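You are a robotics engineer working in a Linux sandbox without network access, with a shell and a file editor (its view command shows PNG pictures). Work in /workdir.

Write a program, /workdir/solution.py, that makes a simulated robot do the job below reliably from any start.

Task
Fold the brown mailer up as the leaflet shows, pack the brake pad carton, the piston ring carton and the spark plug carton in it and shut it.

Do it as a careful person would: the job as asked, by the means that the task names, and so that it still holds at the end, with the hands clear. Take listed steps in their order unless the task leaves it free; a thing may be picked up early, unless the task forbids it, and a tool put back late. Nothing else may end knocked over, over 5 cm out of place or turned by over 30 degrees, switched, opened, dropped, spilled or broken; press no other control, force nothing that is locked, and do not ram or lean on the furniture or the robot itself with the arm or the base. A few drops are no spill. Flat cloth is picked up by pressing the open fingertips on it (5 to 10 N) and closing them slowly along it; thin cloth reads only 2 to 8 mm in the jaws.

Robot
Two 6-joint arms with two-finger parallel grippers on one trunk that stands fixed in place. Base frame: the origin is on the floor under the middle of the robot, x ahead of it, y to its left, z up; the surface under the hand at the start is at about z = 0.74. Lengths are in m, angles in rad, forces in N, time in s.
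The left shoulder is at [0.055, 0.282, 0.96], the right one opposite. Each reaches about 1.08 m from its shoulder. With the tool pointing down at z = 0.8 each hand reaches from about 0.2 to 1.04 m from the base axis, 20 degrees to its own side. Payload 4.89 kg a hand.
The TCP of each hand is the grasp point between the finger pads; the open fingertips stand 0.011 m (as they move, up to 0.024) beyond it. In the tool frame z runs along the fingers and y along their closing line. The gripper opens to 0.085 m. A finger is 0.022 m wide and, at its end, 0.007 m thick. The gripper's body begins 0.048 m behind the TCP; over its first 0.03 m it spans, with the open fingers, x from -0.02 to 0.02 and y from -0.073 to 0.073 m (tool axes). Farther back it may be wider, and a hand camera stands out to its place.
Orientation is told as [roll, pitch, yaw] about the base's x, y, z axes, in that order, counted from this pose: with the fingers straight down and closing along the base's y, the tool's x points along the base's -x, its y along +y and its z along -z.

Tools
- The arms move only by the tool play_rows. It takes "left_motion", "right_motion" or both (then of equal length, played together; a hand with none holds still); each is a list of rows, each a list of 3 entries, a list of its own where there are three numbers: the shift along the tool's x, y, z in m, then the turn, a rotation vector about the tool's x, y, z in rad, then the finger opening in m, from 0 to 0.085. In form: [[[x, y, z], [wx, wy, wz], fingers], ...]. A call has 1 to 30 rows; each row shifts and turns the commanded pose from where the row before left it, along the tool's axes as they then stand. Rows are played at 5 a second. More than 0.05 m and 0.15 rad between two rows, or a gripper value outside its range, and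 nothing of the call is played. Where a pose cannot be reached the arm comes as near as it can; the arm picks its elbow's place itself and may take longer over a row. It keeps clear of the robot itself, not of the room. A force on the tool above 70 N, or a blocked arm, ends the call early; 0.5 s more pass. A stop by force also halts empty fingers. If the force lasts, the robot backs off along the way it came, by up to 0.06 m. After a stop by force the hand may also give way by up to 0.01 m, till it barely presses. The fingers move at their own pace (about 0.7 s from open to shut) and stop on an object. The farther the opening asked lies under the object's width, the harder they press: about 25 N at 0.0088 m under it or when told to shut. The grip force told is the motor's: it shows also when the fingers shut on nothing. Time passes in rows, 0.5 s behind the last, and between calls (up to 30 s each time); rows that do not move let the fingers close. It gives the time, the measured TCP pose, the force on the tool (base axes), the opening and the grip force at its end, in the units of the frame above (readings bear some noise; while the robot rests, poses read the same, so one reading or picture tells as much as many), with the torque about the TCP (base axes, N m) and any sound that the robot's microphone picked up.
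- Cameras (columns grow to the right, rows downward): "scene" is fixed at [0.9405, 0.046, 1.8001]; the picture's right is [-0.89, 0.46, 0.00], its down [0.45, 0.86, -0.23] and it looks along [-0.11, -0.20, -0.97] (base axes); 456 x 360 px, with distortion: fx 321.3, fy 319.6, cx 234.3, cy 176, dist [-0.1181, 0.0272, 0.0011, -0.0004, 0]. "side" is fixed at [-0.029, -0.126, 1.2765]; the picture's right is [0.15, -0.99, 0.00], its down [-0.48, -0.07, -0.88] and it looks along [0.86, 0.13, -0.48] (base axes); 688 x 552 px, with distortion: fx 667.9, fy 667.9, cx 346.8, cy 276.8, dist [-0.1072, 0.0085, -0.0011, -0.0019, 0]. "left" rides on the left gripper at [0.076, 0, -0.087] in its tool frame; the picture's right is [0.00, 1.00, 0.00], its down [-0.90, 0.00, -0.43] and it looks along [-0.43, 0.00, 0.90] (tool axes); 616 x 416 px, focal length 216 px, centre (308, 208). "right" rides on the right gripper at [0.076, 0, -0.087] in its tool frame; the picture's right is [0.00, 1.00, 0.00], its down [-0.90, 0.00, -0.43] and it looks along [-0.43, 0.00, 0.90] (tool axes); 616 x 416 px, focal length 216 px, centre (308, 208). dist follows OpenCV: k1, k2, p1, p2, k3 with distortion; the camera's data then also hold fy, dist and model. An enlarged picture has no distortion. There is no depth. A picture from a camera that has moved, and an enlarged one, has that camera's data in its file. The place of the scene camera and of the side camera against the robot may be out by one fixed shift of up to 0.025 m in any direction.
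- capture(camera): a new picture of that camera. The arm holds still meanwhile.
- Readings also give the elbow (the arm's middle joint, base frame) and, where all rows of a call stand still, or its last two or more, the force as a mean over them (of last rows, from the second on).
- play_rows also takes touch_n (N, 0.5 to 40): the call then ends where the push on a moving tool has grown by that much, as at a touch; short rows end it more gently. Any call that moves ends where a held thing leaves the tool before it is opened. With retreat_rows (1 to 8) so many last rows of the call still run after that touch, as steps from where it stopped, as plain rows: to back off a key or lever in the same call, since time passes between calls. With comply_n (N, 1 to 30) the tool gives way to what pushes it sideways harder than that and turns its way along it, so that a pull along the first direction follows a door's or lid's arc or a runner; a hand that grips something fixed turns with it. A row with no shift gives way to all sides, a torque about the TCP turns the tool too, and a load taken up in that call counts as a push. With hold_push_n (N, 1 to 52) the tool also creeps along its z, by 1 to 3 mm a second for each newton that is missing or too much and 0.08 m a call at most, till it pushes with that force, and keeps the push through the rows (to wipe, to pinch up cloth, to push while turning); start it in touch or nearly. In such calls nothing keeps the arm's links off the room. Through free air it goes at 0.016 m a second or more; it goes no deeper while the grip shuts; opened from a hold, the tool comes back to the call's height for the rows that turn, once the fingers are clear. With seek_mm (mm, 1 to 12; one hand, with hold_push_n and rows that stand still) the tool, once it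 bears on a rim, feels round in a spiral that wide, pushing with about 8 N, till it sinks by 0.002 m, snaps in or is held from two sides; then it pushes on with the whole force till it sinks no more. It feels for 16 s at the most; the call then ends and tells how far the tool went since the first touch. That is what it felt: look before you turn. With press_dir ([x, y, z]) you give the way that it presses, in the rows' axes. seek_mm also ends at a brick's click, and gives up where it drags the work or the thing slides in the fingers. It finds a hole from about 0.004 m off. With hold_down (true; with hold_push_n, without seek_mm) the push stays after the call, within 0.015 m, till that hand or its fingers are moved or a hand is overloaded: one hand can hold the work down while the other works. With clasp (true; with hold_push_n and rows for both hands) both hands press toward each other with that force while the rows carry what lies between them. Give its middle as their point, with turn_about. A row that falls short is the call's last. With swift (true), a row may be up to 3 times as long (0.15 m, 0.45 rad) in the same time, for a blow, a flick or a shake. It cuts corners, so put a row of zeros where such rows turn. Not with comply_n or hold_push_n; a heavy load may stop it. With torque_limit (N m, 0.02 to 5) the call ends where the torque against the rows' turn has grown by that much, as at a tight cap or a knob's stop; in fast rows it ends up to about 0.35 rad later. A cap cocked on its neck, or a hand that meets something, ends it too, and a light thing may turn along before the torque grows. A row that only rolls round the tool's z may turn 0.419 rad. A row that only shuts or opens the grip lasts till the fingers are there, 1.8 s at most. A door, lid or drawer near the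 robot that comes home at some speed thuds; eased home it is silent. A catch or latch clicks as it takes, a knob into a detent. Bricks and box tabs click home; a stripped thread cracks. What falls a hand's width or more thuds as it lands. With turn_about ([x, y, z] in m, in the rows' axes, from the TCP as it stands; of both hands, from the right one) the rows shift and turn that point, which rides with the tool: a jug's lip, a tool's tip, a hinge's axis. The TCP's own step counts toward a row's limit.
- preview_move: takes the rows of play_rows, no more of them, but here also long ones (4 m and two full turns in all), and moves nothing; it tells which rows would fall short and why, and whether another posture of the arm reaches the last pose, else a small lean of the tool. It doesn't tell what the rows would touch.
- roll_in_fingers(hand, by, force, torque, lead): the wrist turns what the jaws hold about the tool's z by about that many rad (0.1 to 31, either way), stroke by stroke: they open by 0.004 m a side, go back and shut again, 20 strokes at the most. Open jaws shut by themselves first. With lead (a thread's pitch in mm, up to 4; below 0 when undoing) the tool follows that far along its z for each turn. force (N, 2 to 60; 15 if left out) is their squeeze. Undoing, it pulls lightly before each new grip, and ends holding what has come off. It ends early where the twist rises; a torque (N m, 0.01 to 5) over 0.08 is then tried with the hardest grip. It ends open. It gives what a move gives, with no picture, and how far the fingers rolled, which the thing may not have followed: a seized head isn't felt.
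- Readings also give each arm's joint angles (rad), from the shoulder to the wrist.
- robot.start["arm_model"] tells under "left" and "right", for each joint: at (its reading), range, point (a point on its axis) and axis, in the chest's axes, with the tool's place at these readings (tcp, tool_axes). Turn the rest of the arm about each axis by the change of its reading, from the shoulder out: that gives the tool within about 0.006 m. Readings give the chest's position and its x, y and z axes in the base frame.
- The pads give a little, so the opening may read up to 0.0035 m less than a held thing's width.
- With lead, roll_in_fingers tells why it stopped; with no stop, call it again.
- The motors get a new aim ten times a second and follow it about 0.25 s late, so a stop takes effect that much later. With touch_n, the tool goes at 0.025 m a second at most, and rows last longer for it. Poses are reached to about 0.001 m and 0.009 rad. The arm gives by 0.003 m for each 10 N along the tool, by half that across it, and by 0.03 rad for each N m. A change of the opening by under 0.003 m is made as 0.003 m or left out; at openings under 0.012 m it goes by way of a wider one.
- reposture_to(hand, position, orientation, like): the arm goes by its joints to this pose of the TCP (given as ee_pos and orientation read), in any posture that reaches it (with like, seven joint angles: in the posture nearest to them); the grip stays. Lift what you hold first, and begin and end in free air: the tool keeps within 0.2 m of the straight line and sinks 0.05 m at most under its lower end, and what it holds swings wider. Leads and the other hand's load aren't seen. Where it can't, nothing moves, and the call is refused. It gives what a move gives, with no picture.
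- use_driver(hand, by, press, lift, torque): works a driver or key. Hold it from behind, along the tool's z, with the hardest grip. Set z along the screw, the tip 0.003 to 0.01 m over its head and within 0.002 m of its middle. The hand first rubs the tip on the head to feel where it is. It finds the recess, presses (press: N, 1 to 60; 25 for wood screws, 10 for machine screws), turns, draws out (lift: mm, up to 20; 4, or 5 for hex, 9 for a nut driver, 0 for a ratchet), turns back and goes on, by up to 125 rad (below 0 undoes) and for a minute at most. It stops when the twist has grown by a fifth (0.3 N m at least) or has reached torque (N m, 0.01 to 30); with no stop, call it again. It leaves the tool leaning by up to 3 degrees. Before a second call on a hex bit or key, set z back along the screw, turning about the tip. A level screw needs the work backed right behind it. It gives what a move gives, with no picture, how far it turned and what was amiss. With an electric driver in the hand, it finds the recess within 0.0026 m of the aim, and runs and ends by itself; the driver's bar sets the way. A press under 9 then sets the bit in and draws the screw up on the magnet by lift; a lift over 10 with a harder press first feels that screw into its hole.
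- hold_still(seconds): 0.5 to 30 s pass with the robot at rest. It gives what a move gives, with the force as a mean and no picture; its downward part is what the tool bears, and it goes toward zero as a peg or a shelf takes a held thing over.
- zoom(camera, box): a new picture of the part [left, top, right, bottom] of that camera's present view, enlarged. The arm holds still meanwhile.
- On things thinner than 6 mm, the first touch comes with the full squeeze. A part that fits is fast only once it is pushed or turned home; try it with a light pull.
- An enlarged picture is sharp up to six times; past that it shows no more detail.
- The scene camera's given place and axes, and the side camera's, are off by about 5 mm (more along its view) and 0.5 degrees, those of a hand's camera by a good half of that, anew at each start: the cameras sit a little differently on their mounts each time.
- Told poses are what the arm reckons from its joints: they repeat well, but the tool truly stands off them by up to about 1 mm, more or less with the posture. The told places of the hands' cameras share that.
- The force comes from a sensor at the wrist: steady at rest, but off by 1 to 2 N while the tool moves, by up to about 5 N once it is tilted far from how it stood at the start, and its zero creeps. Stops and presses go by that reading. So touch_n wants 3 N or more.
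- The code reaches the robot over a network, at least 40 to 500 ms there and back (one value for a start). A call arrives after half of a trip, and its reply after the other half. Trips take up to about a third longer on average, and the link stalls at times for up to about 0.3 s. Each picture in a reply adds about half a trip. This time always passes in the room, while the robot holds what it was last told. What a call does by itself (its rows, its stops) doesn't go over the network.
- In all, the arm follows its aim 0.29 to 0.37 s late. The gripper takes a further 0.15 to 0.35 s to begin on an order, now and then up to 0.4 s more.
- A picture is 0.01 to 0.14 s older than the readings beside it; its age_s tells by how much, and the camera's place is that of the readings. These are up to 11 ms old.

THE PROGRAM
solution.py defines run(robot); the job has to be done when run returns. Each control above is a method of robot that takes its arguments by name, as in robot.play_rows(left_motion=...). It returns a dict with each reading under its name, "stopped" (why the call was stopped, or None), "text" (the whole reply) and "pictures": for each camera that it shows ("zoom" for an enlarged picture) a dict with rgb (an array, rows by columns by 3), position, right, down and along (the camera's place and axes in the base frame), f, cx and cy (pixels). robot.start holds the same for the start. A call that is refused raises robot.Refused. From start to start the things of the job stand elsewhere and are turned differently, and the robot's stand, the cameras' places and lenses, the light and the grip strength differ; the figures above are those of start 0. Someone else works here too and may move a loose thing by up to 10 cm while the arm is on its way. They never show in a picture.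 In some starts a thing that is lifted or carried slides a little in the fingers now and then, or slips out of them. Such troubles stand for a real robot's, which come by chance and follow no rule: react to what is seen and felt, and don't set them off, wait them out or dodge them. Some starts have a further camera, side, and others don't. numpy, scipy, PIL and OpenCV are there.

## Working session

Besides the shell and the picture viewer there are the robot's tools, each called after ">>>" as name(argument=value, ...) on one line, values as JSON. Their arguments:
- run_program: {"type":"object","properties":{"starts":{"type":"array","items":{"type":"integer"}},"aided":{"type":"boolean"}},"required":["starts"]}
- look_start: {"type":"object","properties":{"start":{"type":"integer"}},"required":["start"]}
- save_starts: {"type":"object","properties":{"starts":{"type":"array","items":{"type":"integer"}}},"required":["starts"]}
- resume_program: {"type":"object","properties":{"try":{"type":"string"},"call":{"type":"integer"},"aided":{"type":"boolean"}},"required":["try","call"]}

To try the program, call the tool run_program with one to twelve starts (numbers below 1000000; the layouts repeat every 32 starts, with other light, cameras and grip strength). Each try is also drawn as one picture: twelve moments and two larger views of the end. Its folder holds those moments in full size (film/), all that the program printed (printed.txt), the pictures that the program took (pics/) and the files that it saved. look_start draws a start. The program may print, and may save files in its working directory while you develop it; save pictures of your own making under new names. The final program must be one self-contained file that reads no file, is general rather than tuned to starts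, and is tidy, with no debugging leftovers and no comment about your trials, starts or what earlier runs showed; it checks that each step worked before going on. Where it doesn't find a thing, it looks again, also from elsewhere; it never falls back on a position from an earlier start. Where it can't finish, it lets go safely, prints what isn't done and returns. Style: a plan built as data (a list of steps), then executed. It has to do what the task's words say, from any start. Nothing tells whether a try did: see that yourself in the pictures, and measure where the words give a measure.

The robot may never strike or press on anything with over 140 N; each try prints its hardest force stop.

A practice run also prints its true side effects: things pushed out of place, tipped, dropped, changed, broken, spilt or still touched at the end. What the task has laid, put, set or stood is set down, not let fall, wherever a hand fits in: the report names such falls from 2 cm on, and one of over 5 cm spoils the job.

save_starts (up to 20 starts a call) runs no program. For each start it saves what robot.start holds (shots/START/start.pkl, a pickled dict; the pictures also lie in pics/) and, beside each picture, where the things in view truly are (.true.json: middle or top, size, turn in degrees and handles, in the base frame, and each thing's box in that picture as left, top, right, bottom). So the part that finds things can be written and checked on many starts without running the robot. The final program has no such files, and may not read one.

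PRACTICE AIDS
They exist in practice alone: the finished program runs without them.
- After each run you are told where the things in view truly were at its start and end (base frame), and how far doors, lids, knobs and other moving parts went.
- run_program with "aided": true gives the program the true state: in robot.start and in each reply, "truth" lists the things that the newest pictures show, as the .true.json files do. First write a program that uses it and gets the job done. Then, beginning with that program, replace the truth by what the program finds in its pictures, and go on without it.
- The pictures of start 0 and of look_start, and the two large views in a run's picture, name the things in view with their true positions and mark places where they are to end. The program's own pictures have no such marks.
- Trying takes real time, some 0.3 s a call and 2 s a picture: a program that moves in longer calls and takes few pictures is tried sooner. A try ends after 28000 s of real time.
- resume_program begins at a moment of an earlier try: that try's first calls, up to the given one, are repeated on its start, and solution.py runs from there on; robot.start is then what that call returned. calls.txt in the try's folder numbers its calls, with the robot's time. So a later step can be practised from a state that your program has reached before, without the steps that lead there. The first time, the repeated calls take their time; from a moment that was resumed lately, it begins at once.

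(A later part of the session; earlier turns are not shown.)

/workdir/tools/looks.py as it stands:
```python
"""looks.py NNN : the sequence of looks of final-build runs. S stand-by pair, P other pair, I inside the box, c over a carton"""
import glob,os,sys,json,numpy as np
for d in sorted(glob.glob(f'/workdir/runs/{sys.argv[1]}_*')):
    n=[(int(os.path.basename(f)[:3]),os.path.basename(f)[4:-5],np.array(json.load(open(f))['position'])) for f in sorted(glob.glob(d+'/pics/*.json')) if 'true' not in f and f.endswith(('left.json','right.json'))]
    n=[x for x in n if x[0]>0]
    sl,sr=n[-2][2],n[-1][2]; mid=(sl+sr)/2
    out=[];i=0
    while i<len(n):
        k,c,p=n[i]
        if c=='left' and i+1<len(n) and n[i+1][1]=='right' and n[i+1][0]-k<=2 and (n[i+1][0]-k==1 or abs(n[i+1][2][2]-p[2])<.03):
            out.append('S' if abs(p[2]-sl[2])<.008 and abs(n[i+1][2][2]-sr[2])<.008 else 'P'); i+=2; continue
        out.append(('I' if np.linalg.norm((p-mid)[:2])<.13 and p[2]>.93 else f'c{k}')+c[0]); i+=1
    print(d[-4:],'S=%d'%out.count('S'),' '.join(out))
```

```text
truly, parts that move: brown mailer front wall turns from 90 (shut) to 0 (open) degrees: 0 at the start, -2.9 to 135.4 on the way, 89.1 at the end; brown mailer left front ear turns from 90 (shut) to 0 (open) degrees: -0 at the start, -2.1 to 171.7 on the way, 89.5 at the end; brown mailer left lid wing turns from 90 (shut) to 0 (open) degrees: 0 at the start, 0 to 172 on the way, 90 at the end; brown mailer left back ear turns from 90 (shut) to 0 (open) degrees: 0 at the start, -58.6 to 163 on the way, 89.5 at the end; brown mailer left inner wall turns from 90 (shut) to 0 (open) degrees: 0 at the start, 0 to 108.9 on the way, 91.5 at the end; brown mailer left wall top turns from 90 (shut) to 0 (open) degrees: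 0 at the start, -0.1 to 93.5 on the way, 87.7 at the end; brown mailer left outer wall turns from 90 (shut) to 0 (open) degrees: -0 at the start, -0.1 to 90.5 on the way, 89.5 at the end; brown mailer right front ear turns from 90 (shut) to 0 (open) degrees: -0 at the start, -2.1 to 164.4 on the way, 89.5 at the end
The mailer is folded, packed and shut.

start 4107: the program ran to its end; ended at 597 s after 265 calls; force stops 0; side effects: none; picture: runs/078_start4107/film.png
truly, at the start (base frame, m): brown mailer middle [0.661, -0.164, 0.741], turned -64.0 degrees; brake pad carton middle [0.53, 0.096, 0.751], turned 171.0 degrees; brown mailer inside top [0.665, -0.162, 0.743], turned -64.0 degrees; piston ring carton middle [0.435, 0.017, 0.749], turned 116.0 degrees; spark plug carton middle [0.84, -0.412, 0.752], turned -175.0 degrees; brown mailer right front ear middle [0.638, -0.309, 0.741], turned to -0.0 degrees (shut 90.0, open 0.0); brown mailer front wall middle [0.584, -0.201, 0.741], turned to 0.0 degrees (shut 90.0, open 0.0); brown mailer right outer wall middle [0.715, -0.277, 0.741], turned to -0.0 degrees (shut 90.0, open 0.0); brown mailer right wall top middle [0.728, -0.304, 0.741], turned to 0.0 degrees (shut 90.0, open 0.0); brown mailer left inner wall middle [0.581, 0.002, 0.741], turned to 0.0 degrees (shut 90.0, open 0.0); brown mailer right inner wall middle [0.741, -0.33, 0.741], turned to 0.0 degrees (shut 90.0, open 0.0); brown mailer left wall top middle [0.594, -0.024, 0.741], turned to 0.0 degrees (shut 90.0, open 0.0); brown mailer left outer wall middle [0.607, -0.051, 0.741], turned to -0.0 degrees (shut 90.0, open 0.0); brown mailer left back ear middle [0.685, -0.019, 0.741], turned to 0.0 degrees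 (shut 90.0, open 0.0); brown mailer right back ear middle [0.79, -0.236, 0.741], turned to 0.0 degrees (shut 90.0, open 0.0); brown mailer left front ear middle [0.533, -0.092, 0.741], turned to -0.0 degrees (shut 90.0, open 0.0)
truly, at the end (base frame, m): brown mailer middle [0.623, -0.241, 0.741], turned -48.0 degrees; brake pad carton middle [0.588, -0.197, 0.754], turned -139.0 degrees; brown mailer inside top [0.626, -0.238, 0.743], turned -48.0 degrees; piston ring carton middle [0.659, -0.277, 0.752], turned -138.0 degrees; spark plug carton middle [0.623, -0.239, 0.755], turned -138.0 degrees; brown mailer right wall top middle [0.687, -0.312, 0.794], turned to 92.6 degrees (shut 90.0, open 0.0); brown mailer left wall top middle [0.56, -0.17, 0.794], turned to 91.4 degrees (shut 90.0, open 0.0); brown mailer right back ear middle [0.711, -0.29, 0.766], turned to 89.5 degrees (shut 90.0, open 0.0); brown mailer left back ear middle [0.584, -0.148, 0.766], turned to 89.5 degrees (shut 90.0, open 0.0); brown mailer right outer wall middle [0.689, -0.314, 0.768], turned to 89.5 degrees (shut 90.0, open 0.0); brown mailer left outer wall middle [0.558, -0.167, 0.768], turned to 89.5 degrees (shut 90.0, open 0.0); brown mailer right inner wall middle [0.684, -0.309, 0.768], turned to 86.6 degrees (shut 90.0, open 0.0); brown mailer right lid wing middle [0.681, -0.306, 0.773], turned to 90.4 degrees (shut 90.0, open 0.0); brown mailer left inner wall middle [0.562, -0.172, 0.768], turned to 87.8 degrees (shut 90.0, open 0.0); brown mailer left lid wing middle [0.565, -0.176, 0.773], turned to 90.8 degrees (shut 90.0, open 0.0); brown mailer right front ear middle [0.662, -0.334, 0.767], turned to 89.5 degrees (shut 90.0, open 0.0)
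truly, parts that move: brown mailer right front ear turns from 90 (shut) to 0 (open) degrees: -0 at the start, -1.9 to 165.7 on the way, 89.5 at the end; brown mailer front wall turns from 90 (shut) to 0 (open) degrees: 0 at the start, -3 to 135.3 on the way, 89.2 at the end; brown mailer right outer wall turns from 90 (shut) to 0 (open) degrees: -0 at the start, -0 to 90.5 on the way, 89.5 at the end; brown mailer right wall top turns from 90 (shut) to 0 (open) degrees: 0 at the start, -0.7 to 99.2 on the way, 92.6 at the end; brown mailer left inner wall turns from 90 (shut) to 0 (open) degrees: 0 at the start, 0 to 108.3 on the way, 87.8 at the end; brown mailer right inner wall turns from 90 (shut) to 0 (open) degrees: 0 at the start, 0 to 107.5 on the way, 86.6 at the end; brown mailer left wall top turns from 90 (shut) to 0 (open) degrees: 0 at the start, -0.1 to 98.4 on the way, 91.4 at the end; brown mailer left outer wall turns from 90 (shut) to 0 (open) degrees: -0 at the start, -0 to 90.5 on the way, 89.5 at the end
The mailer is folded, packed and shut.
```

```bash
cd /workdir && md5sum solution.py && wc -l solution.py && python3 tools/looks.py 078; cat tmp/last_inside.py; ls; ls runs 2>/dev/null | tail -20
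```

```text
4bd3b2238c7485a74eeb9a837967bdd5  solution.py
1654 solution.py
4096 S=15 P P c13l P c31l c34l P P P P P S S S S S S S S c206l Il Il Il S c236l Il Il S c259r Ir S S S S S
4098 S=15 P P c13l P P P P P P P S S S S S S S S c202l c204l Il Il S c227l Il Il Il S c257r Ir S S S S S
4100 S=19 P P c13r P P P S S S S S S S S c176l Il Il Il S c205l S Il S c223l Il Il S c246r S Il S c263r Ir S S S S S
4101 S=15 P P c13l P c31r P P P P P S S S S S S S S c204l Il Il S c227l Il Il S c250r Ir S S S S S
4102 S=15 P P c13l P c31l P P P P P P P S S S S S S S S c217l Il Il S c240l Il Il S c263r Ir S S S S S
4103 S=15 P P c13l P c31l P P P S S S S S S S S c191l Il Il S c214l Il Il S c236r Ir S S S S S
4104 S=15 P P c13l P c31l P P P P P S S S S S S S S c204l Il Il S c226l Il Il S c249r Ir S S S S S
4105 S=15 P P c13l P c31l P c49r P P P P P S S S S S S S S c217l Il Il S c240l Il Il S c262r Ir S S S S S
4106 S=15 P P c13l P P P S S S S S S S S c177l Il Il S c200l Il Il S c223r Ir S S S S S
4107 S=15 P P c13l c16l P c34r P P P S S S S S S S S c193l Il Il S c216l c218l Il Il S c241r Ir S S S S S
4119 S=15 P P c13l P c32l P P P P P S S S S S S S S c208l Il Il S c231l Il Il S c253r c255r Ir S S S S S
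4126 S=15 P P c13l P c32l P P P S S S S S S S S c194l Il Il S c218l Il Il S c241r Ir S S S S S
import glob,os,re
from PIL import Image, ImageDraw
tiles=[]
for d in sorted(glob.glob('runs/069_*')):
    fs=sorted(glob.glob(d+'/pics/*.png'))
    n=[(int(os.path.basename(f)[:3]),os.path.basename(f)[4:-4],f) for f in fs]
    nums={k for k,_,_ in n}
    singles=[(k,c,f) for k,c,f in n if k-1 not in nums and k+1 not in nums]
    print(d,[f'{k}{c[0]}' for k,c,f in singles])
    im=Image.open(singles[-1][2]).convert('RGB').resize((462,312)); ImageDraw.Draw(im).text((5,5),d[-4:],fill=(255,255,0)); tiles.append(im)
W=Image.new('RGB',(462*3,312*4))
for i,t in enumerate(tiles): W.paste(t,(462*(i%3),312*(i//3)))
W.save('tmp/last_inside_069.png')
dev
pics
runs
shots
solution.py
src
src_068
src_069
src_075
src_078
start0
tmp
tools
075_start3098
075_start3101
075_start3103
076_start3095
077_start3075
077_start3090
077_start3095
077_start3097
078_start4096
078_start4098
078_start4100
078_start4101
078_start4102
078_start4103
078_start4104
078_start4105
078_start4106
078_start4107
078_start4119
078_start4126
```

```bash
cd /workdir && sed 's/069/078/g' tmp/last_inside.py > tmp/last_inside78.py && python3 tmp/last_inside78.py; cat runs/078_start4100/printed.txt; ls runs/078_start4100
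```

```text
runs/078_start4096 ['3l', '5r', '13l', '31l', '34l', '206l', '218l', '224l', '231l', '236l', '247l', '253l', '259r', '269r']
runs/078_start4098 ['3l', '5r', '13l', '202l', '204l', '215l', '222l', '227l', '238l', '245l', '251l', '257r', '267r']
runs/078_start4100 ['3l', '5r', '13r', '176l', '187l', '193l', '200l', '205l', '218l', '223l', '234l', '241l', '246r', '258l', '263r', '274r']
runs/078_start4101 ['13l', '31r', '204l', '215l', '222l', '227l', '238l', '244l', '250r', '260r']
runs/078_start4102 ['13l', '31l', '217l', '228l', '235l', '240l', '251l', '257l', '263r', '273r']
runs/078_start4103 ['13l', '31l', '191l', '202l', '208l', '214l', '224l', '231l', '236r', '247r']
runs/078_start4104 ['13l', '31l', '204l', '215l', '221l', '226l', '237l', '244l', '249r', '260r']
runs/078_start4105 ['13l', '31l', '49r', '217l', '228l', '234l', '240l', '250l', '257l', '262r', '273r']
runs/078_start4106 ['13l', '177l', '188l', '194l', '200l', '211l', '217l', '223r', '233r', '245l', '247r']
runs/078_start4107 ['13l', '16l', '34r', '193l', '204l', '210l', '216l', '218l', '229l', '235l', '241r', '251r']
runs/078_start4119 ['13l', '32l', '208l', '219l', '225l', '231l', '242l', '248l', '253r', '255r', '266r']
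runs/078_start4126 ['13l', '32l', '85l', '87r', '194l', '206l', '212l', '218l', '229l', '235l', '241r', '251r']
The mailer is folded, packed and shut.
calls.txt
film
film.png
pics
printed.txt
solution.py
```

View /workdir/tmp/last_inside_078.png

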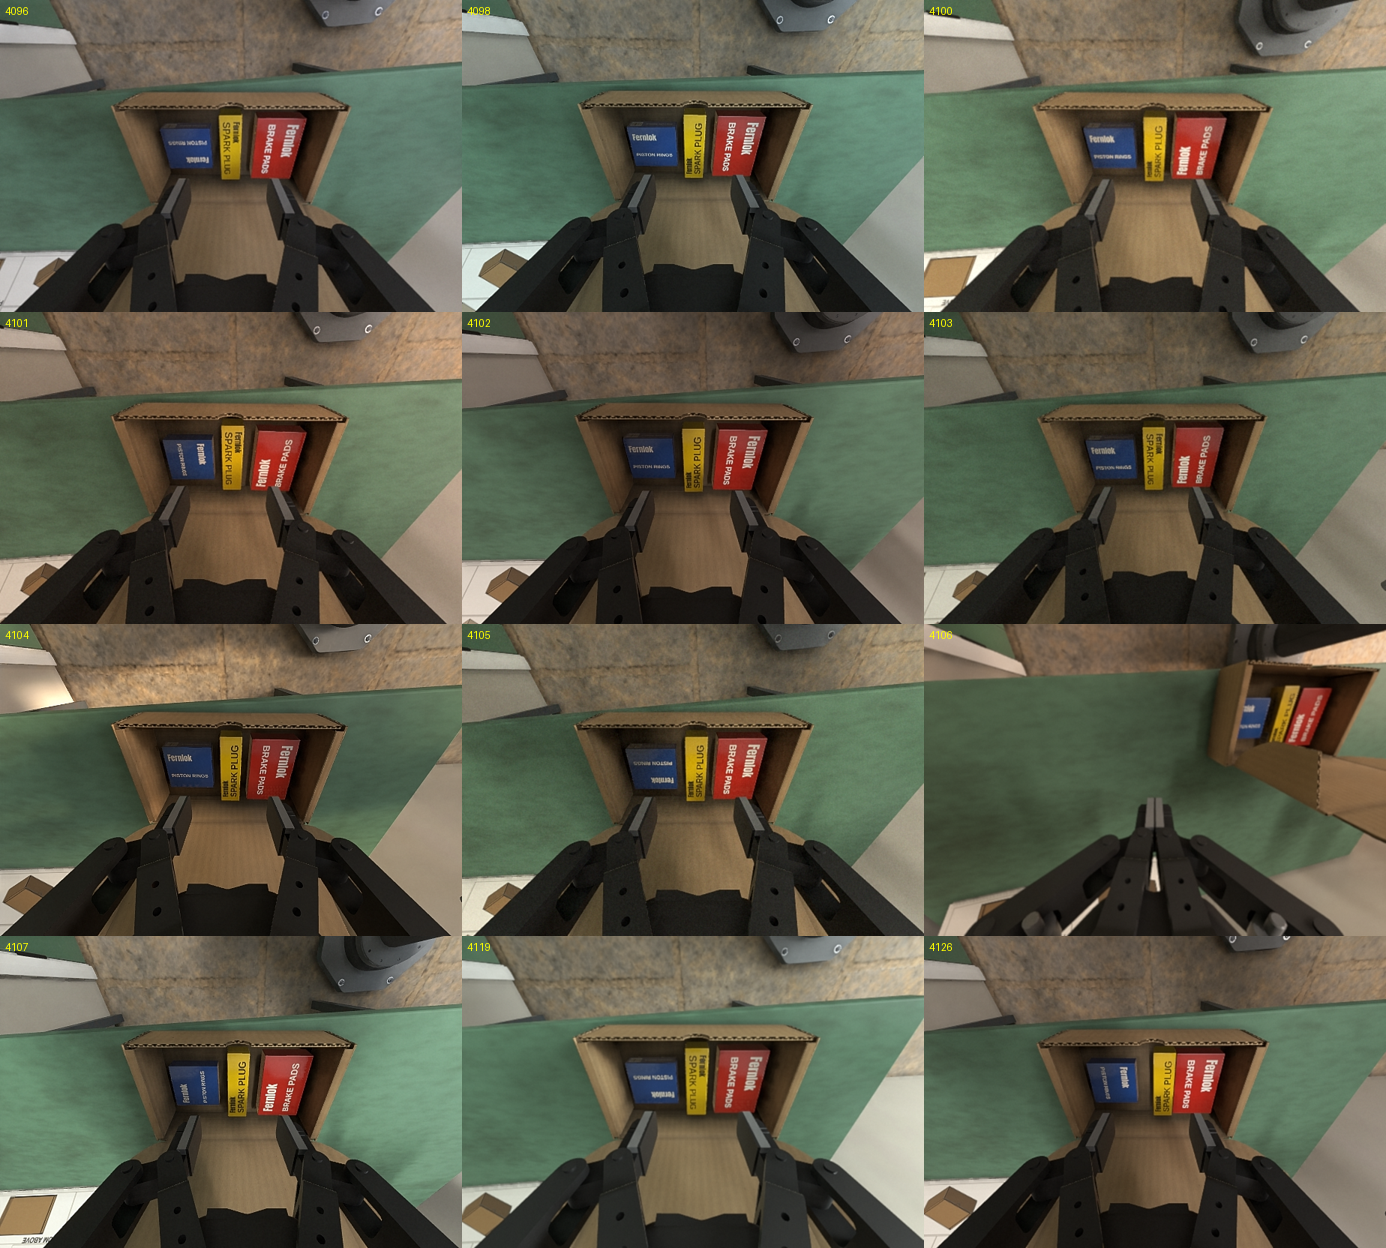

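```bash
cd /workdir && sed -n 200,268p runs/078_start4100/calls.txt | cut -c1-200
```

```text
200 394.6 s play_rows
201 395.6 s play_rows
202 395.9 s capture
203 400.8 s play_rows
204 400.9 s capture
205 401.0 s capture
206 403.7 s play_rows
207 403.7 s capture
208 405.1 s play_rows
209 406.4 s play_rows
210 407.6 s play_rows
211 408.9 s play_rows
212 410.3 s play_rows
213 411.7 s play_rows
214 413.6 s play_rows
215 413.6 s capture
216 413.7 s capture
217 417.1 s play_rows
218 417.1 s capture
219 420.9 s play_rows
220 421.0 s capture
221 421.1 s capture
222 423.7 s play_rows
223 423.8 s capture
224 425.4 s play_rows
225 426.6 s play_rows
226 427.9 s play_rows
227 429.1 s play_rows
228 433.6 s play_rows
229 435.9 s play_rows
230 437.3 s play_rows
231 438.8 s play_rows
232 440.4 s play_rows
233 440.4 s capture
234 446.0 s play_rows
235 446.1 s capture
236 446.1 s capture
237 451.1 s play_rows
238 452.6 s play_rows
239 455.6 s play_rows
240 458.6 s play_rows
241 460.3 s play_rows
242 462.5 s play_rows
243 466.9 s play_rows
244 467.0 s capture
245 467.1 s capture
246 472.3 s play_rows
247 473.7 s play_rows
248 476.8 s play_rows
249 479.8 s play_rows
250 481.4 s play_rows
251 483.1 s play_rows
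252 487.5 s play_rows
253 487.6 s capture
254 487.7 s capture
255 492.0 s play_rows
256 493.8 s play_rows
257 497.9 s play_rows
258 499.9 s play_rows
259 501.3 s play_rows
260 502.8 s play_rows
261 504.2 s play_rows
262 505.8 s play_rows
263 507.9 s play_rows
264 510.4 s play_rows
265 511.2 s play_rows
266 512.9 s play_rows
267 517.8 s play_rows
268 517.8 s capture
```

View /workdir/runs/078_start4100/film.png

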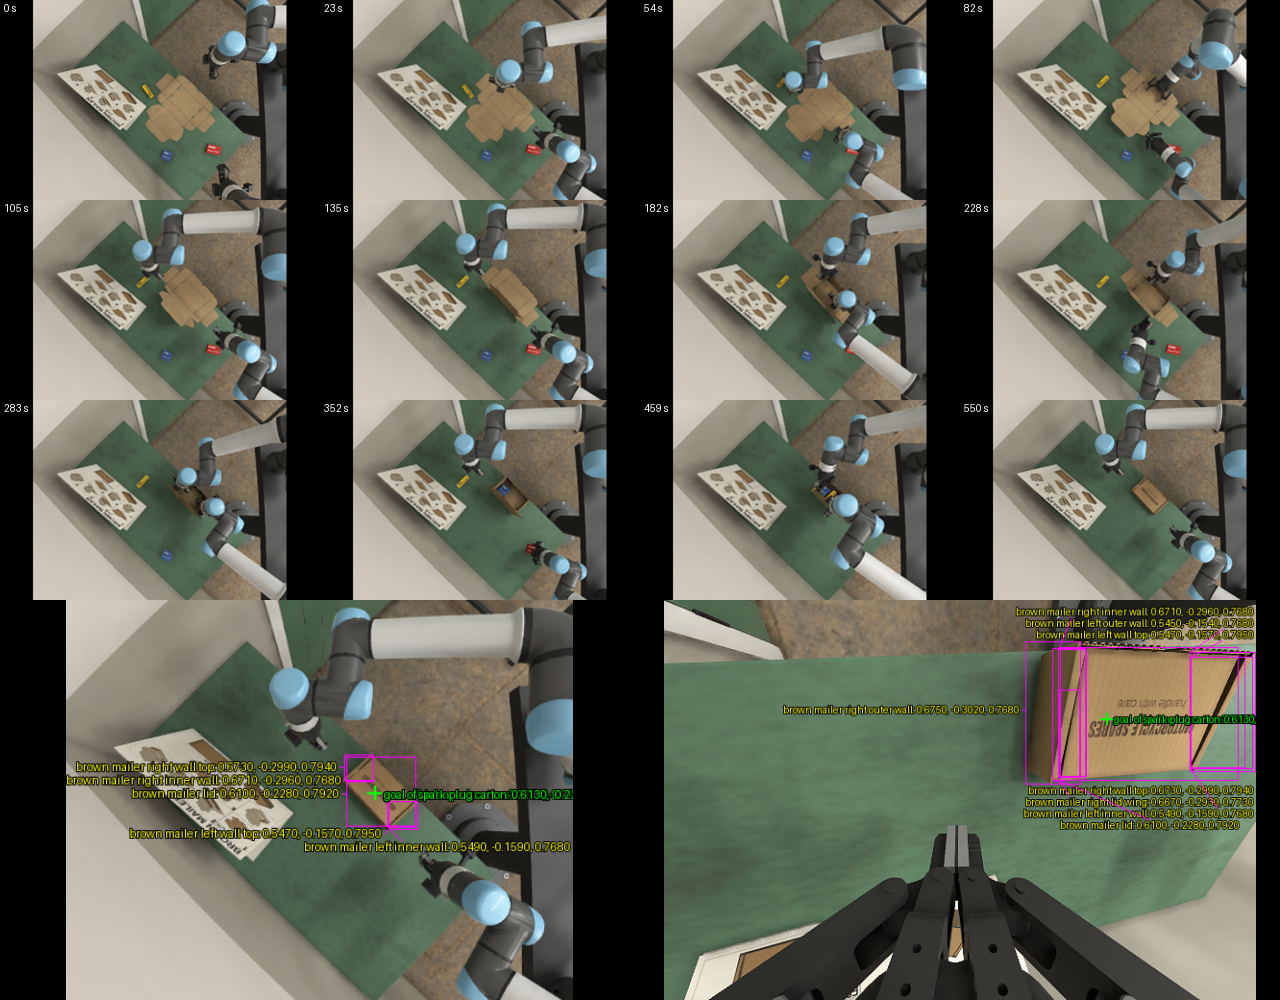

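>>> run_program(starts=[4097,4099,4108,4109,4110,4111,4112,4113,4114,4115,4116,4117])

```text
start 4097: the program ran to its end; ended at 563 s after 268 calls; force stops 0; side effects: none; picture: runs/079_start4097/film.png
truly, at the start (base frame, m): brown mailer middle [0.68, -0.186, 0.741], turned -33.0 degrees; brake pad carton middle [0.608, 0.158, 0.751], turned 9.0 degrees; brown mailer inside top [0.682, -0.183, 0.743], turned -33.0 degrees; piston ring carton middle [0.839, 0.118, 0.749], turned 52.0 degrees; spark plug carton middle [0.993, -0.36, 0.752], turned -145.0 degrees; brown mailer front wall middle [0.633, -0.257, 0.741], turned to 0.0 degrees (shut 90.0, open 0.0); brown mailer left front ear middle [0.533, -0.19, 0.741], turned to -0.0 degrees (shut 90.0, open 0.0); brown mailer right front ear middle [0.735, -0.323, 0.741], turned to -0.0 degrees (shut 90.0, open 0.0); brown mailer left outer wall middle [0.575, -0.117, 0.741], turned to -0.0 degrees (shut 90.0, open 0.0); brown mailer left wall top middle [0.55, -0.101, 0.741], turned to 0.0 degrees (shut 90.0, open 0.0); brown mailer left inner wall middle [0.526, -0.085, 0.741], turned to 0.0 degrees (shut 90.0, open 0.0); brown mailer right outer wall middle [0.784, -0.255, 0.741], turned to -0.0 degrees (shut 90.0, open 0.0); brown mailer left lid wing middle [0.685, 0.015, 0.741], turned to 0.0 degrees (shut 90.0, open 0.0); brown mailer right wall top middle [0.809, -0.271, 0.741], turned to 0.0 degrees (shut 90.0, open 0.0); brown mailer back wall middle [0.727, -0.114, 0.741], turned to -0.0 degrees (shut 90.0, open 0.0); brown mailer left back ear middle [0.625, -0.049, 0.741], turned to 0.0 degrees (shut 90.0, open 0.0)
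truly, at the end (base frame, m): brown mailer middle [0.623, -0.17, 0.741], turned -48.0 degrees; brake pad carton middle [0.591, -0.131, 0.754], turned 44.0 degrees; piston ring carton middle [0.657, -0.205, 0.752], turned 42.0 degrees; spark plug carton middle [0.624, -0.167, 0.755], turned -138.0 degrees; brown mailer right wall top middle [0.687, -0.241, 0.794], turned to 91.3 degrees (shut 90.0, open 0.0); brown mailer left wall top middle [0.56, -0.099, 0.795], turned to 90.3 degrees (shut 90.0, open 0.0); brown mailer right back ear middle [0.711, -0.219, 0.766], turned to 89.5 degrees (shut 90.0, open 0.0); brown mailer left back ear middle [0.584, -0.077, 0.766], turned to 89.5 degrees (shut 90.0, open 0.0); brown mailer right outer wall middle [0.689, -0.243, 0.768], turned to 89.5 degrees (shut 90.0, open 0.0); brown mailer left outer wall middle [0.558, -0.096, 0.768], turned to 89.5 degrees (shut 90.0, open 0.0); brown mailer right lid wing middle [0.681, -0.235, 0.773], turned to 88.8 degrees (shut 90.0, open 0.0); brown mailer right inner wall middle [0.684, -0.238, 0.768], turned to 87.9 degrees (shut 90.0, open 0.0); brown mailer left inner wall middle [0.562, -0.101, 0.768], turned to 88.9 degrees (shut 90.0, open 0.0); brown mailer left lid wing middle [0.565, -0.105, 0.773], turned to 90.3 degrees (shut 90.0, open 0.0); brown mailer right front ear middle [0.662, -0.263, 0.767], turned to 89.5 degrees (shut 90.0, open 0.0); brown mailer lid middle [0.623, -0.169, 0.792], turned to 91.0 degrees (shut 90.0, open 0.0)
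truly, parts that move: brown mailer front wall turns from 90 (shut) to 0 (open) degrees: 0 at the start, -2.8 to 134.9 on the way, 89.1 at the end; brown mailer left front ear turns from 90 (shut) to 0 (open) degrees: -0 at the start, -1.3 to 172 on the way, 89.5 at the end; brown mailer right front ear turns from 90 (shut) to 0 (open) degrees: -0 at the start, -1.3 to 165.8 on the way, 89.5 at the end; brown mailer left outer wall turns from 90 (shut) to 0 (open) degrees: -0 at the start, -0 to 90.5 on the way, 89.5 at the end; brown mailer left wall top turns from 90 (shut) to 0 (open) degrees: 0 at the start, 0 to 96.6 on the way, 90.3 at the end; brown mailer left inner wall turns from 90 (shut) to 0 (open) degrees: 0 at the start, 0 to 109.8 on the way, 88.9 at the end; brown mailer right outer wall turns from 90 (shut) to 0 (open) degrees: -0 at the start, -0 to 90.5 on the way, 89.5 at the end; brown mailer left lid wing turns from 90 (shut) to 0 (open) degrees: 0 at the start, 0 to 172 on the way, 90.3 at the end
The mailer is folded, packed and shut.

start 4099: the program ran to its end; ended at 638 s after 297 calls; force stops 0; side effects: none; picture: runs/079_start4099/film.png
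truly, at the start (base frame, m): brown mailer middle [0.778, -0.164, 0.741], turned -24.0 degrees; brake pad carton middle [0.559, 0.096, 0.751], turned 151.0 degrees; brown mailer inside top [0.779, -0.16, 0.743], turned -24.0 degrees; piston ring carton middle [0.822, 0.19, 0.749], turned 174.0 degrees; spark plug carton middle [0.923, -0.395, 0.752], turned -118.0 degrees; brown mailer left front ear middle [0.633, -0.191, 0.741], turned to -0.0 degrees (shut 90.0, open 0.0); brown mailer front wall middle [0.743, -0.242, 0.741], turned to 0.0 degrees (shut 90.0, open 0.0); brown mailer left lid wing middle [0.75, 0.036, 0.741], turned to 0.0 degrees (shut 90.0, open 0.0); brown mailer left outer wall middle [0.664, -0.113, 0.741], turned to -0.0 degrees (shut 90.0, open 0.0); brown mailer left wall top middle [0.636, -0.101, 0.741], turned to 0.0 degrees (shut 90.0, open 0.0); brown mailer left inner wall middle [0.61, -0.089, 0.741], turned to 0.0 degrees (shut 90.0, open 0.0); brown mailer left back ear middle [0.702, -0.038, 0.741], turned to 0.0 degrees (shut 90.0, open 0.0); brown mailer right front ear middle [0.854, -0.29, 0.741], turned to -0.0 degrees (shut 90.0, open 0.0); brown mailer tuck flap middle [0.879, 0.064, 0.741], turned to -0.0 degrees (shut 90.0, open 0.0); brown mailer lid middle [0.847, -0.009, 0.741], turned to -0.0 degrees (shut 90.0, open 0.0); brown mailer right outer wall middle [0.892, -0.215, 0.741], turned to -0.0 degrees (shut 90.0, open 0.0)
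truly, at the end (base frame, m): brown mailer middle [0.602, -0.083, 0.741], turned -48.0 degrees; brake pad carton middle [0.567, -0.04, 0.754], turned -139.0 degrees; brown mailer inside top [0.605, -0.08, 0.743], turned -48.0 degrees; piston ring carton middle [0.638, -0.119, 0.752], turned -137.0 degrees; spark plug carton middle [0.604, -0.08, 0.755], turned -137.0 degrees; brown mailer right wall top middle [0.666, -0.153, 0.794], turned to 93.3 degrees (shut 90.0, open 0.0); brown mailer left wall top middle [0.538, -0.012, 0.795], turned to 90.4 degrees (shut 90.0, open 0.0); brown mailer left back ear middle [0.562, 0.009, 0.766], turned to 89.5 degrees (shut 90.0, open 0.0); brown mailer right back ear middle [0.69, -0.131, 0.766], turned to 89.5 degrees (shut 90.0, open 0.0); brown mailer right outer wall middle [0.669, -0.155, 0.768], turned to 89.5 degrees (shut 90.0, open 0.0); brown mailer left outer wall middle [0.536, -0.01, 0.768], turned to 89.5 degrees (shut 90.0, open 0.0); brown mailer right lid wing middle [0.661, -0.148, 0.773], turned to 88.8 degrees (shut 90.0, open 0.0); brown mailer right inner wall middle [0.664, -0.15, 0.768], turned to 86.0 degrees (shut 90.0, open 0.0); brown mailer left inner wall middle [0.54, -0.015, 0.768], turned to 88.8 degrees (shut 90.0, open 0.0); brown mailer left lid wing middle [0.543, -0.019, 0.773], turned to 90.8 degrees (shut 90.0, open 0.0); brown mailer right front ear middle [0.642, -0.175, 0.767], turned to 89.5 degrees (shut 90.0, open 0.0)
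truly, parts that move: brown mailer left front ear turns from 90 (shut) to 0 (open) degrees: -0 at the start, -1.7 to 171.9 on the way, 89.5 at the end; brown mailer front wall turns from 90 (shut) to 0 (open) degrees: 0 at the start, -2.9 to 135.2 on the way, 89.1 at the end; brown mailer left lid wing turns from 90 (shut) to 0 (open) degrees: 0 at the start, 0 to 172 on the way, 90.8 at the end; brown mailer left outer wall turns from 90 (shut) to 0 (open) degrees: -0 at the start, -0 to 90.5 on the way, 89.5 at the end; brown mailer left wall top turns from 90 (shut) to 0 (open) degrees: 0 at the start, 0 to 96.5 on the way, 90.4 at the end; brown mailer left inner wall turns from 90 (shut) to 0 (open) degrees: 0 at the start, 0 to 109.4 on the way, 88.8 at the end; brown mailer left back ear turns from 90 (shut) to 0 (open) degrees: 0 at the start, -62.7 to 164 on the way, 89.5 at the end; brown mailer right front ear turns from 90 (shut) to 0 (open) degrees: -0 at the start, -1.7 to 165 on the way, 89.5 at the end
The mailer is folded, packed and shut.

start 4108: the program ran to its end; ended at 673 s after 280 calls; force stops 0; side effects: none; picture: runs/079_start4108/film.png
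truly, at the start (base frame, m): brown mailer middle [0.7, -0.034, 0.741], turned -51.0 degrees; brake pad carton middle [0.682, 0.283, 0.751], turned -120.0 degrees; brown mailer inside top [0.703, -0.031, 0.743], turned -51.0 degrees; piston ring carton middle [0.588, 0.215, 0.749], turned 156.0 degrees; spark plug carton middle [0.975, -0.295, 0.752], turned -44.0 degrees; brown mailer left inner wall middle [0.584, 0.109, 0.741], turned to 0.0 degrees (shut 90.0, open 0.0); brown mailer right front ear middle [0.711, -0.181, 0.741], turned to -0.0 degrees (shut 90.0, open 0.0); brown mailer left wall top middle [0.602, 0.086, 0.741], turned to 0.0 degrees (shut 90.0, open 0.0); brown mailer left back ear middle [0.689, 0.113, 0.741], turned to 0.0 degrees (shut 90.0, open 0.0); brown mailer front wall middle [0.634, -0.088, 0.741], turned to 0.0 degrees (shut 90.0, open 0.0); brown mailer left outer wall middle [0.621, 0.063, 0.741], turned to -0.0 degrees (shut 90.0, open 0.0); brown mailer left lid wing middle [0.765, 0.157, 0.741], turned to 0.0 degrees (shut 90.0, open 0.0); brown mailer right outer wall middle [0.779, -0.131, 0.741], turned to -0.0 degrees (shut 90.0, open 0.0); brown mailer right wall top middle [0.798, -0.154, 0.741], turned to 0.0 degrees (shut 90.0, open 0.0); brown mailer right inner wall middle [0.817, -0.176, 0.741], turned to 0.0 degrees (shut 90.0, open 0.0); brown mailer left front ear middle [0.558, 0.006, 0.741], turned to -0.0 degrees (shut 90.0, open 0.0)
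truly, at the end (base frame, m): brown mailer middle [0.606, -0.079, 0.741], turned -47.0 degrees; brake pad carton middle [0.571, -0.039, 0.754], turned 43.0 degrees; brown mailer inside top [0.609, -0.076, 0.743], turned -47.0 degrees; piston ring carton middle [0.64, -0.113, 0.752], turned -137.0 degrees; spark plug carton middle [0.607, -0.073, 0.755], turned 43.0 degrees; brown mailer right wall top middle [0.671, -0.149, 0.794], turned to 93.2 degrees (shut 90.0, open 0.0); brown mailer left wall top middle [0.541, -0.009, 0.794], turned to 91.5 degrees (shut 90.0, open 0.0); brown mailer right back ear middle [0.695, -0.127, 0.766], turned to 89.5 degrees (shut 90.0, open 0.0); brown mailer left back ear middle [0.565, 0.013, 0.766], turned to 89.5 degrees (shut 90.0, open 0.0); brown mailer right outer wall middle [0.673, -0.151, 0.768], turned to 89.5 degrees (shut 90.0, open 0.0); brown mailer left outer wall middle [0.539, -0.007, 0.768], turned to 89.5 degrees (shut 90.0, open 0.0); brown mailer right inner wall middle [0.669, -0.146, 0.768], turned to 86.0 degrees (shut 90.0, open 0.0); brown mailer right lid wing middle [0.665, -0.143, 0.773], turned to 91.6 degrees (shut 90.0, open 0.0); brown mailer left inner wall middle [0.544, -0.012, 0.768], turned to 87.7 degrees (shut 90.0, open 0.0); brown mailer left lid wing middle [0.547, -0.016, 0.773], turned to 91.6 degrees (shut 90.0, open 0.0); brown mailer right front ear middle [0.647, -0.171, 0.767], turned to 89.5 degrees (shut 90.0, open 0.0)
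truly, parts that move: brown mailer left inner wall turns from 90 (shut) to 0 (open) degrees: 0 at the start, 0 to 108 on the way, 87.7 at the end; brown mailer right front ear turns from 90 (shut) to 0 (open) degrees: -0 at the start, -2.6 to 164.3 on the way, 89.5 at the end; brown mailer left wall top turns from 90 (shut) to 0 (open) degrees: 0 at the start, 0 to 98.3 on the way, 91.5 at the end; brown mailer left back ear turns from 90 (shut) to 0 (open) degrees: 0 at the start, -67.7 to 163.6 on the way, 89.5 at the end; brown mailer front wall turns from 90 (shut) to 0 (open) degrees: 0 at the start, -3 to 135.8 on the way, 89.1 at the end; brown mailer left outer wall turns from 90 (shut) to 0 (open) degrees: -0 at the start, -0 to 90.5 on the way, 89.5 at the end; brown mailer left lid wing turns from 90 (shut) to 0 (open) degrees: 0 at the start, 0 to 172 on the way, 91.6 at the end; brown mailer right outer wall turns from 90 (shut) to 0 (open) degrees: -0 at the start, -0 to 90.5 on the way, 89.5 at the end
The mailer is folded, packed and shut.

start 4109: the program ran to its end; ended at 569 s after 275 calls; force stops 0; side effects: none; picture: runs/079_start4109/film.png
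truly, at the start (base frame, m): brown mailer middle [0.77, -0.047, 0.741], turned -45.0 degrees; brake pad carton middle [0.56, 0.174, 0.751], turned -88.0 degrees; brown mailer inside top [0.773, -0.044, 0.743], turned -45.0 degrees; piston ring carton middle [0.737, 0.234, 0.749], turned 24.0 degrees; spark plug carton middle [0.96, -0.347, 0.752], turned -93.0 degrees; brown mailer right front ear middle [0.796, -0.192, 0.741], turned to -0.0 degrees (shut 90.0, open 0.0); brown mailer left inner wall middle [0.64, 0.084, 0.741], turned to 0.0 degrees (shut 90.0, open 0.0); brown mailer left back ear middle [0.745, 0.098, 0.741], turned to 0.0 degrees (shut 90.0, open 0.0); brown mailer left lid wing middle [0.817, 0.149, 0.741], turned to 0.0 degrees (shut 90.0, open 0.0); brown mailer left wall top middle [0.661, 0.063, 0.741], turned to 0.0 degrees (shut 90.0, open 0.0); brown mailer front wall middle [0.71, -0.107, 0.741], turned to 0.0 degrees (shut 90.0, open 0.0); brown mailer left outer wall middle [0.682, 0.042, 0.741], turned to -0.0 degrees (shut 90.0, open 0.0); brown mailer right wall top middle [0.88, -0.157, 0.741], turned to 0.0 degrees (shut 90.0, open 0.0); brown mailer right inner wall middle [0.9, -0.177, 0.741], turned to 0.0 degrees (shut 90.0, open 0.0); brown mailer right outer wall middle [0.859, -0.135, 0.741], turned to -0.0 degrees (shut 90.0, open 0.0); brown mailer left front ear middle [0.625, -0.021, 0.741], turned to -0.0 degrees (shut 90.0, open 0.0)
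truly, at the end (base frame, m): brown mailer middle [0.606, -0.074, 0.741], turned -48.0 degrees; brake pad carton middle [0.574, -0.034, 0.754], turned 41.0 degrees; brown mailer inside top [0.609, -0.072, 0.743], turned -48.0 degrees; piston ring carton middle [0.64, -0.11, 0.752], turned 131.0 degrees; spark plug carton middle [0.605, -0.072, 0.755], turned -138.0 degrees; brown mailer right wall top middle [0.669, -0.146, 0.794], turned to 93.4 degrees (shut 90.0, open 0.0); brown mailer left wall top middle [0.543, -0.003, 0.794], turned to 90.6 degrees (shut 90.0, open 0.0); brown mailer right back ear middle [0.693, -0.124, 0.766], turned to 89.5 degrees (shut 90.0, open 0.0); brown mailer left back ear middle [0.567, 0.019, 0.766], turned to 89.5 degrees (shut 90.0, open 0.0); brown mailer right outer wall middle [0.671, -0.148, 0.768], turned to 89.5 degrees (shut 90.0, open 0.0); brown mailer left outer wall middle [0.541, 0.0, 0.768], turned to 89.5 degrees (shut 90.0, open 0.0); brown mailer right inner wall middle [0.666, -0.143, 0.768], turned to 85.8 degrees (shut 90.0, open 0.0); brown mailer right lid wing middle [0.663, -0.14, 0.773], turned to 90.1 degrees (shut 90.0, open 0.0); brown mailer left inner wall middle [0.545, -0.006, 0.768], turned to 88.6 degrees (shut 90.0, open 0.0); brown mailer left lid wing middle [0.548, -0.009, 0.773], turned to 90.3 degrees (shut 90.0, open 0.0); brown mailer right front ear middle [0.644, -0.168, 0.767], turned to 89.5 degrees (shut 90.0, open 0.0)
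truly, parts that move: brown mailer right front ear turns from 90 (shut) to 0 (open) degrees: -0 at the start, -1.9 to 163.8 on the way, 89.5 at the end; brown mailer left inner wall turns from 90 (shut) to 0 (open) degrees: 0 at the start, 0 to 108.8 on the way, 88.6 at the end; brown mailer left back ear turns from 90 (shut) to 0 (open) degrees: 0 at the start, -68.8 to 163.1 on the way, 89.5 at the end; brown mailer left lid wing turns from 90 (shut) to 0 (open) degrees: 0 at the start, 0 to 172 on the way, 90.3 at the end; brown mailer left wall top turns from 90 (shut) to 0 (open) degrees: 0 at the start, 0 to 98.2 on the way, 90.6 at the end; brown mailer front wall turns from 90 (shut) to 0 (open) degrees: 0 at the start, -2.7 to 135.4 on the way, 89.1 at the end; brown mailer left outer wall turns from 90 (shut) to 0 (open) degrees: -0 at the start, -0 to 90.5 on the way, 89.5 at the end; brown mailer right wall top turns from 90 (shut) to 0 (open) degrees: 0 at the start, -0.7 to 99.1 on the way, 93.4 at the end
The mailer is folded, packed and shut.

start 4110: the program ran to its end; ended at 581 s after 276 calls; force stops 0; side effects: none; picture: runs/079_start4110/film.png
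truly, at the start (base frame, m): brown mailer middle [0.743, -0.12, 0.741], turned -25.0 degrees; brake pad carton middle [0.604, 0.141, 0.751], turned -38.0 degrees; brown mailer inside top [0.745, -0.116, 0.743], turned -25.0 degrees; piston ring carton middle [0.696, 0.17, 0.749], turned -84.0 degrees; spark plug carton middle [0.953, -0.347, 0.752], turned -21.0 degrees; brown mailer left lid wing middle [0.72, 0.08, 0.741], turned to 0.0 degrees (shut 90.0, open 0.0); brown mailer left back ear middle [0.67, 0.007, 0.741], turned to 0.0 degrees (shut 90.0, open 0.0); brown mailer left front ear middle [0.598, -0.145, 0.741], turned to -0.0 degrees (shut 90.0, open 0.0); brown mailer left inner wall middle [0.576, -0.042, 0.741], turned to 0.0 degrees (shut 90.0, open 0.0); brown mailer left wall top middle [0.603, -0.054, 0.741], turned to 0.0 degrees (shut 90.0, open 0.0); brown mailer front wall middle [0.707, -0.197, 0.741], turned to 0.0 degrees (shut 90.0, open 0.0); brown mailer left outer wall middle [0.63, -0.067, 0.741], turned to -0.0 degrees (shut 90.0, open 0.0); brown mailer lid middle [0.815, 0.033, 0.741], turned to -0.0 degrees (shut 90.0, open 0.0); brown mailer tuck flap middle [0.849, 0.106, 0.741], turned to -0.0 degrees (shut 90.0, open 0.0); brown mailer back wall middle [0.78, -0.042, 0.741], turned to -0.0 degrees (shut 90.0, open 0.0); brown mailer right front ear middle [0.817, -0.248, 0.741], turned to -0.0 degrees (shut 90.0, open 0.0)
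truly, at the end (base frame, m): brown mailer middle [0.598, -0.083, 0.741], turned -46.0 degrees; brake pad carton middle [0.564, -0.043, 0.754], turned 44.0 degrees; brown mailer inside top [0.601, -0.08, 0.743], turned -46.0 degrees; piston ring carton middle [0.634, -0.116, 0.752], turned 44.0 degrees; spark plug carton middle [0.598, -0.079, 0.755], turned 44.0 degrees; brown mailer right wall top middle [0.664, -0.152, 0.794], turned to 92.8 degrees (shut 90.0, open 0.0); brown mailer left wall top middle [0.532, -0.014, 0.795], turned to 90.2 degrees (shut 90.0, open 0.0); brown mailer left back ear middle [0.556, 0.008, 0.766], turned to 89.5 degrees (shut 90.0, open 0.0); brown mailer right back ear middle [0.687, -0.129, 0.766], turned to 89.5 degrees (shut 90.0, open 0.0); brown mailer right outer wall middle [0.666, -0.154, 0.768], turned to 89.5 degrees (shut 90.0, open 0.0); brown mailer left outer wall middle [0.53, -0.012, 0.768], turned to 89.5 degrees (shut 90.0, open 0.0); brown mailer left inner wall middle [0.535, -0.017, 0.768], turned to 89.1 degrees (shut 90.0, open 0.0); brown mailer right inner wall middle [0.661, -0.149, 0.768], turned to 86.5 degrees (shut 90.0, open 0.0); brown mailer right lid wing middle [0.658, -0.146, 0.773], turned to 89.7 degrees (shut 90.0, open 0.0); brown mailer left lid wing middle [0.538, -0.021, 0.773], turned to 90.4 degrees (shut 90.0, open 0.0); brown mailer right front ear middle [0.64, -0.175, 0.767], turned to 89.5 degrees (shut 90.0, open 0.0)
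truly, parts that move: brown mailer left lid wing turns from 90 (shut) to 0 (open) degrees: 0 at the start, 0 to 172 on the way, 90.4 at the end; brown mailer left back ear turns from 90 (shut) to 0 (open) degrees: 0 at the start, -64.3 to 164.1 on the way, 89.5 at the end; brown mailer left front ear turns from 90 (shut) to 0 (open) degrees: -0 at the start, -2 to 170.5 on the way, 89.5 at the end; brown mailer left inner wall turns from 90 (shut) to 0 (open) degrees: 0 at the start, 0 to 109.1 on the way, 89.1 at the end; brown mailer left wall top turns from 90 (shut) to 0 (open) degrees: 0 at the start, 0 to 96.3 on the way, 90.2 at the end; brown mailer front wall turns from 90 (shut) to 0 (open) degrees: 0 at the start, -3.2 to 135.3 on the way, 89.1 at the end; brown mailer left outer wall turns from 90 (shut) to 0 (open) degrees: -0 at the start, -0 to 90.5 on the way, 89.5 at the end; brown mailer lid turns from 90 (shut) to 0 (open) degrees: -0 at the start, -6.8 to 90.9 on the way, 90.9 at the end
The mailer is folded, packed and shut.

start 4111: the program ran to its end; ended at 544 s after 273 calls; force stops 0; side effects: none; picture: runs/079_start4111/film.png
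truly, at the start (base frame, m): brown mailer middle [0.763, -0.059, 0.741], turned -29.0 degrees; brake pad carton middle [0.67, 0.212, 0.751], turned -178.0 degrees; brown mailer inside top [0.765, -0.056, 0.743], turned -29.0 degrees; piston ring carton middle [0.486, 0.153, 0.749], turned -24.0 degrees; spark plug carton middle [0.925, -0.284, 0.752], turned -106.0 degrees; brown mailer left inner wall middle [0.602, 0.03, 0.741], turned to 0.0 degrees (shut 90.0, open 0.0); brown mailer left lid wing middle [0.752, 0.142, 0.741], turned to 0.0 degrees (shut 90.0, open 0.0); brown mailer left back ear middle [0.698, 0.073, 0.741], turned to 0.0 degrees (shut 90.0, open 0.0); brown mailer left wall top middle [0.627, 0.015, 0.741], turned to 0.0 degrees (shut 90.0, open 0.0); brown mailer front wall middle [0.722, -0.134, 0.741], turned to 0.0 degrees (shut 90.0, open 0.0); brown mailer left outer wall middle [0.653, 0.001, 0.741], turned to -0.0 degrees (shut 90.0, open 0.0); brown mailer right front ear middle [0.828, -0.192, 0.741], turned to -0.0 degrees (shut 90.0, open 0.0); brown mailer left front ear middle [0.616, -0.075, 0.741], turned to -0.0 degrees (shut 90.0, open 0.0)
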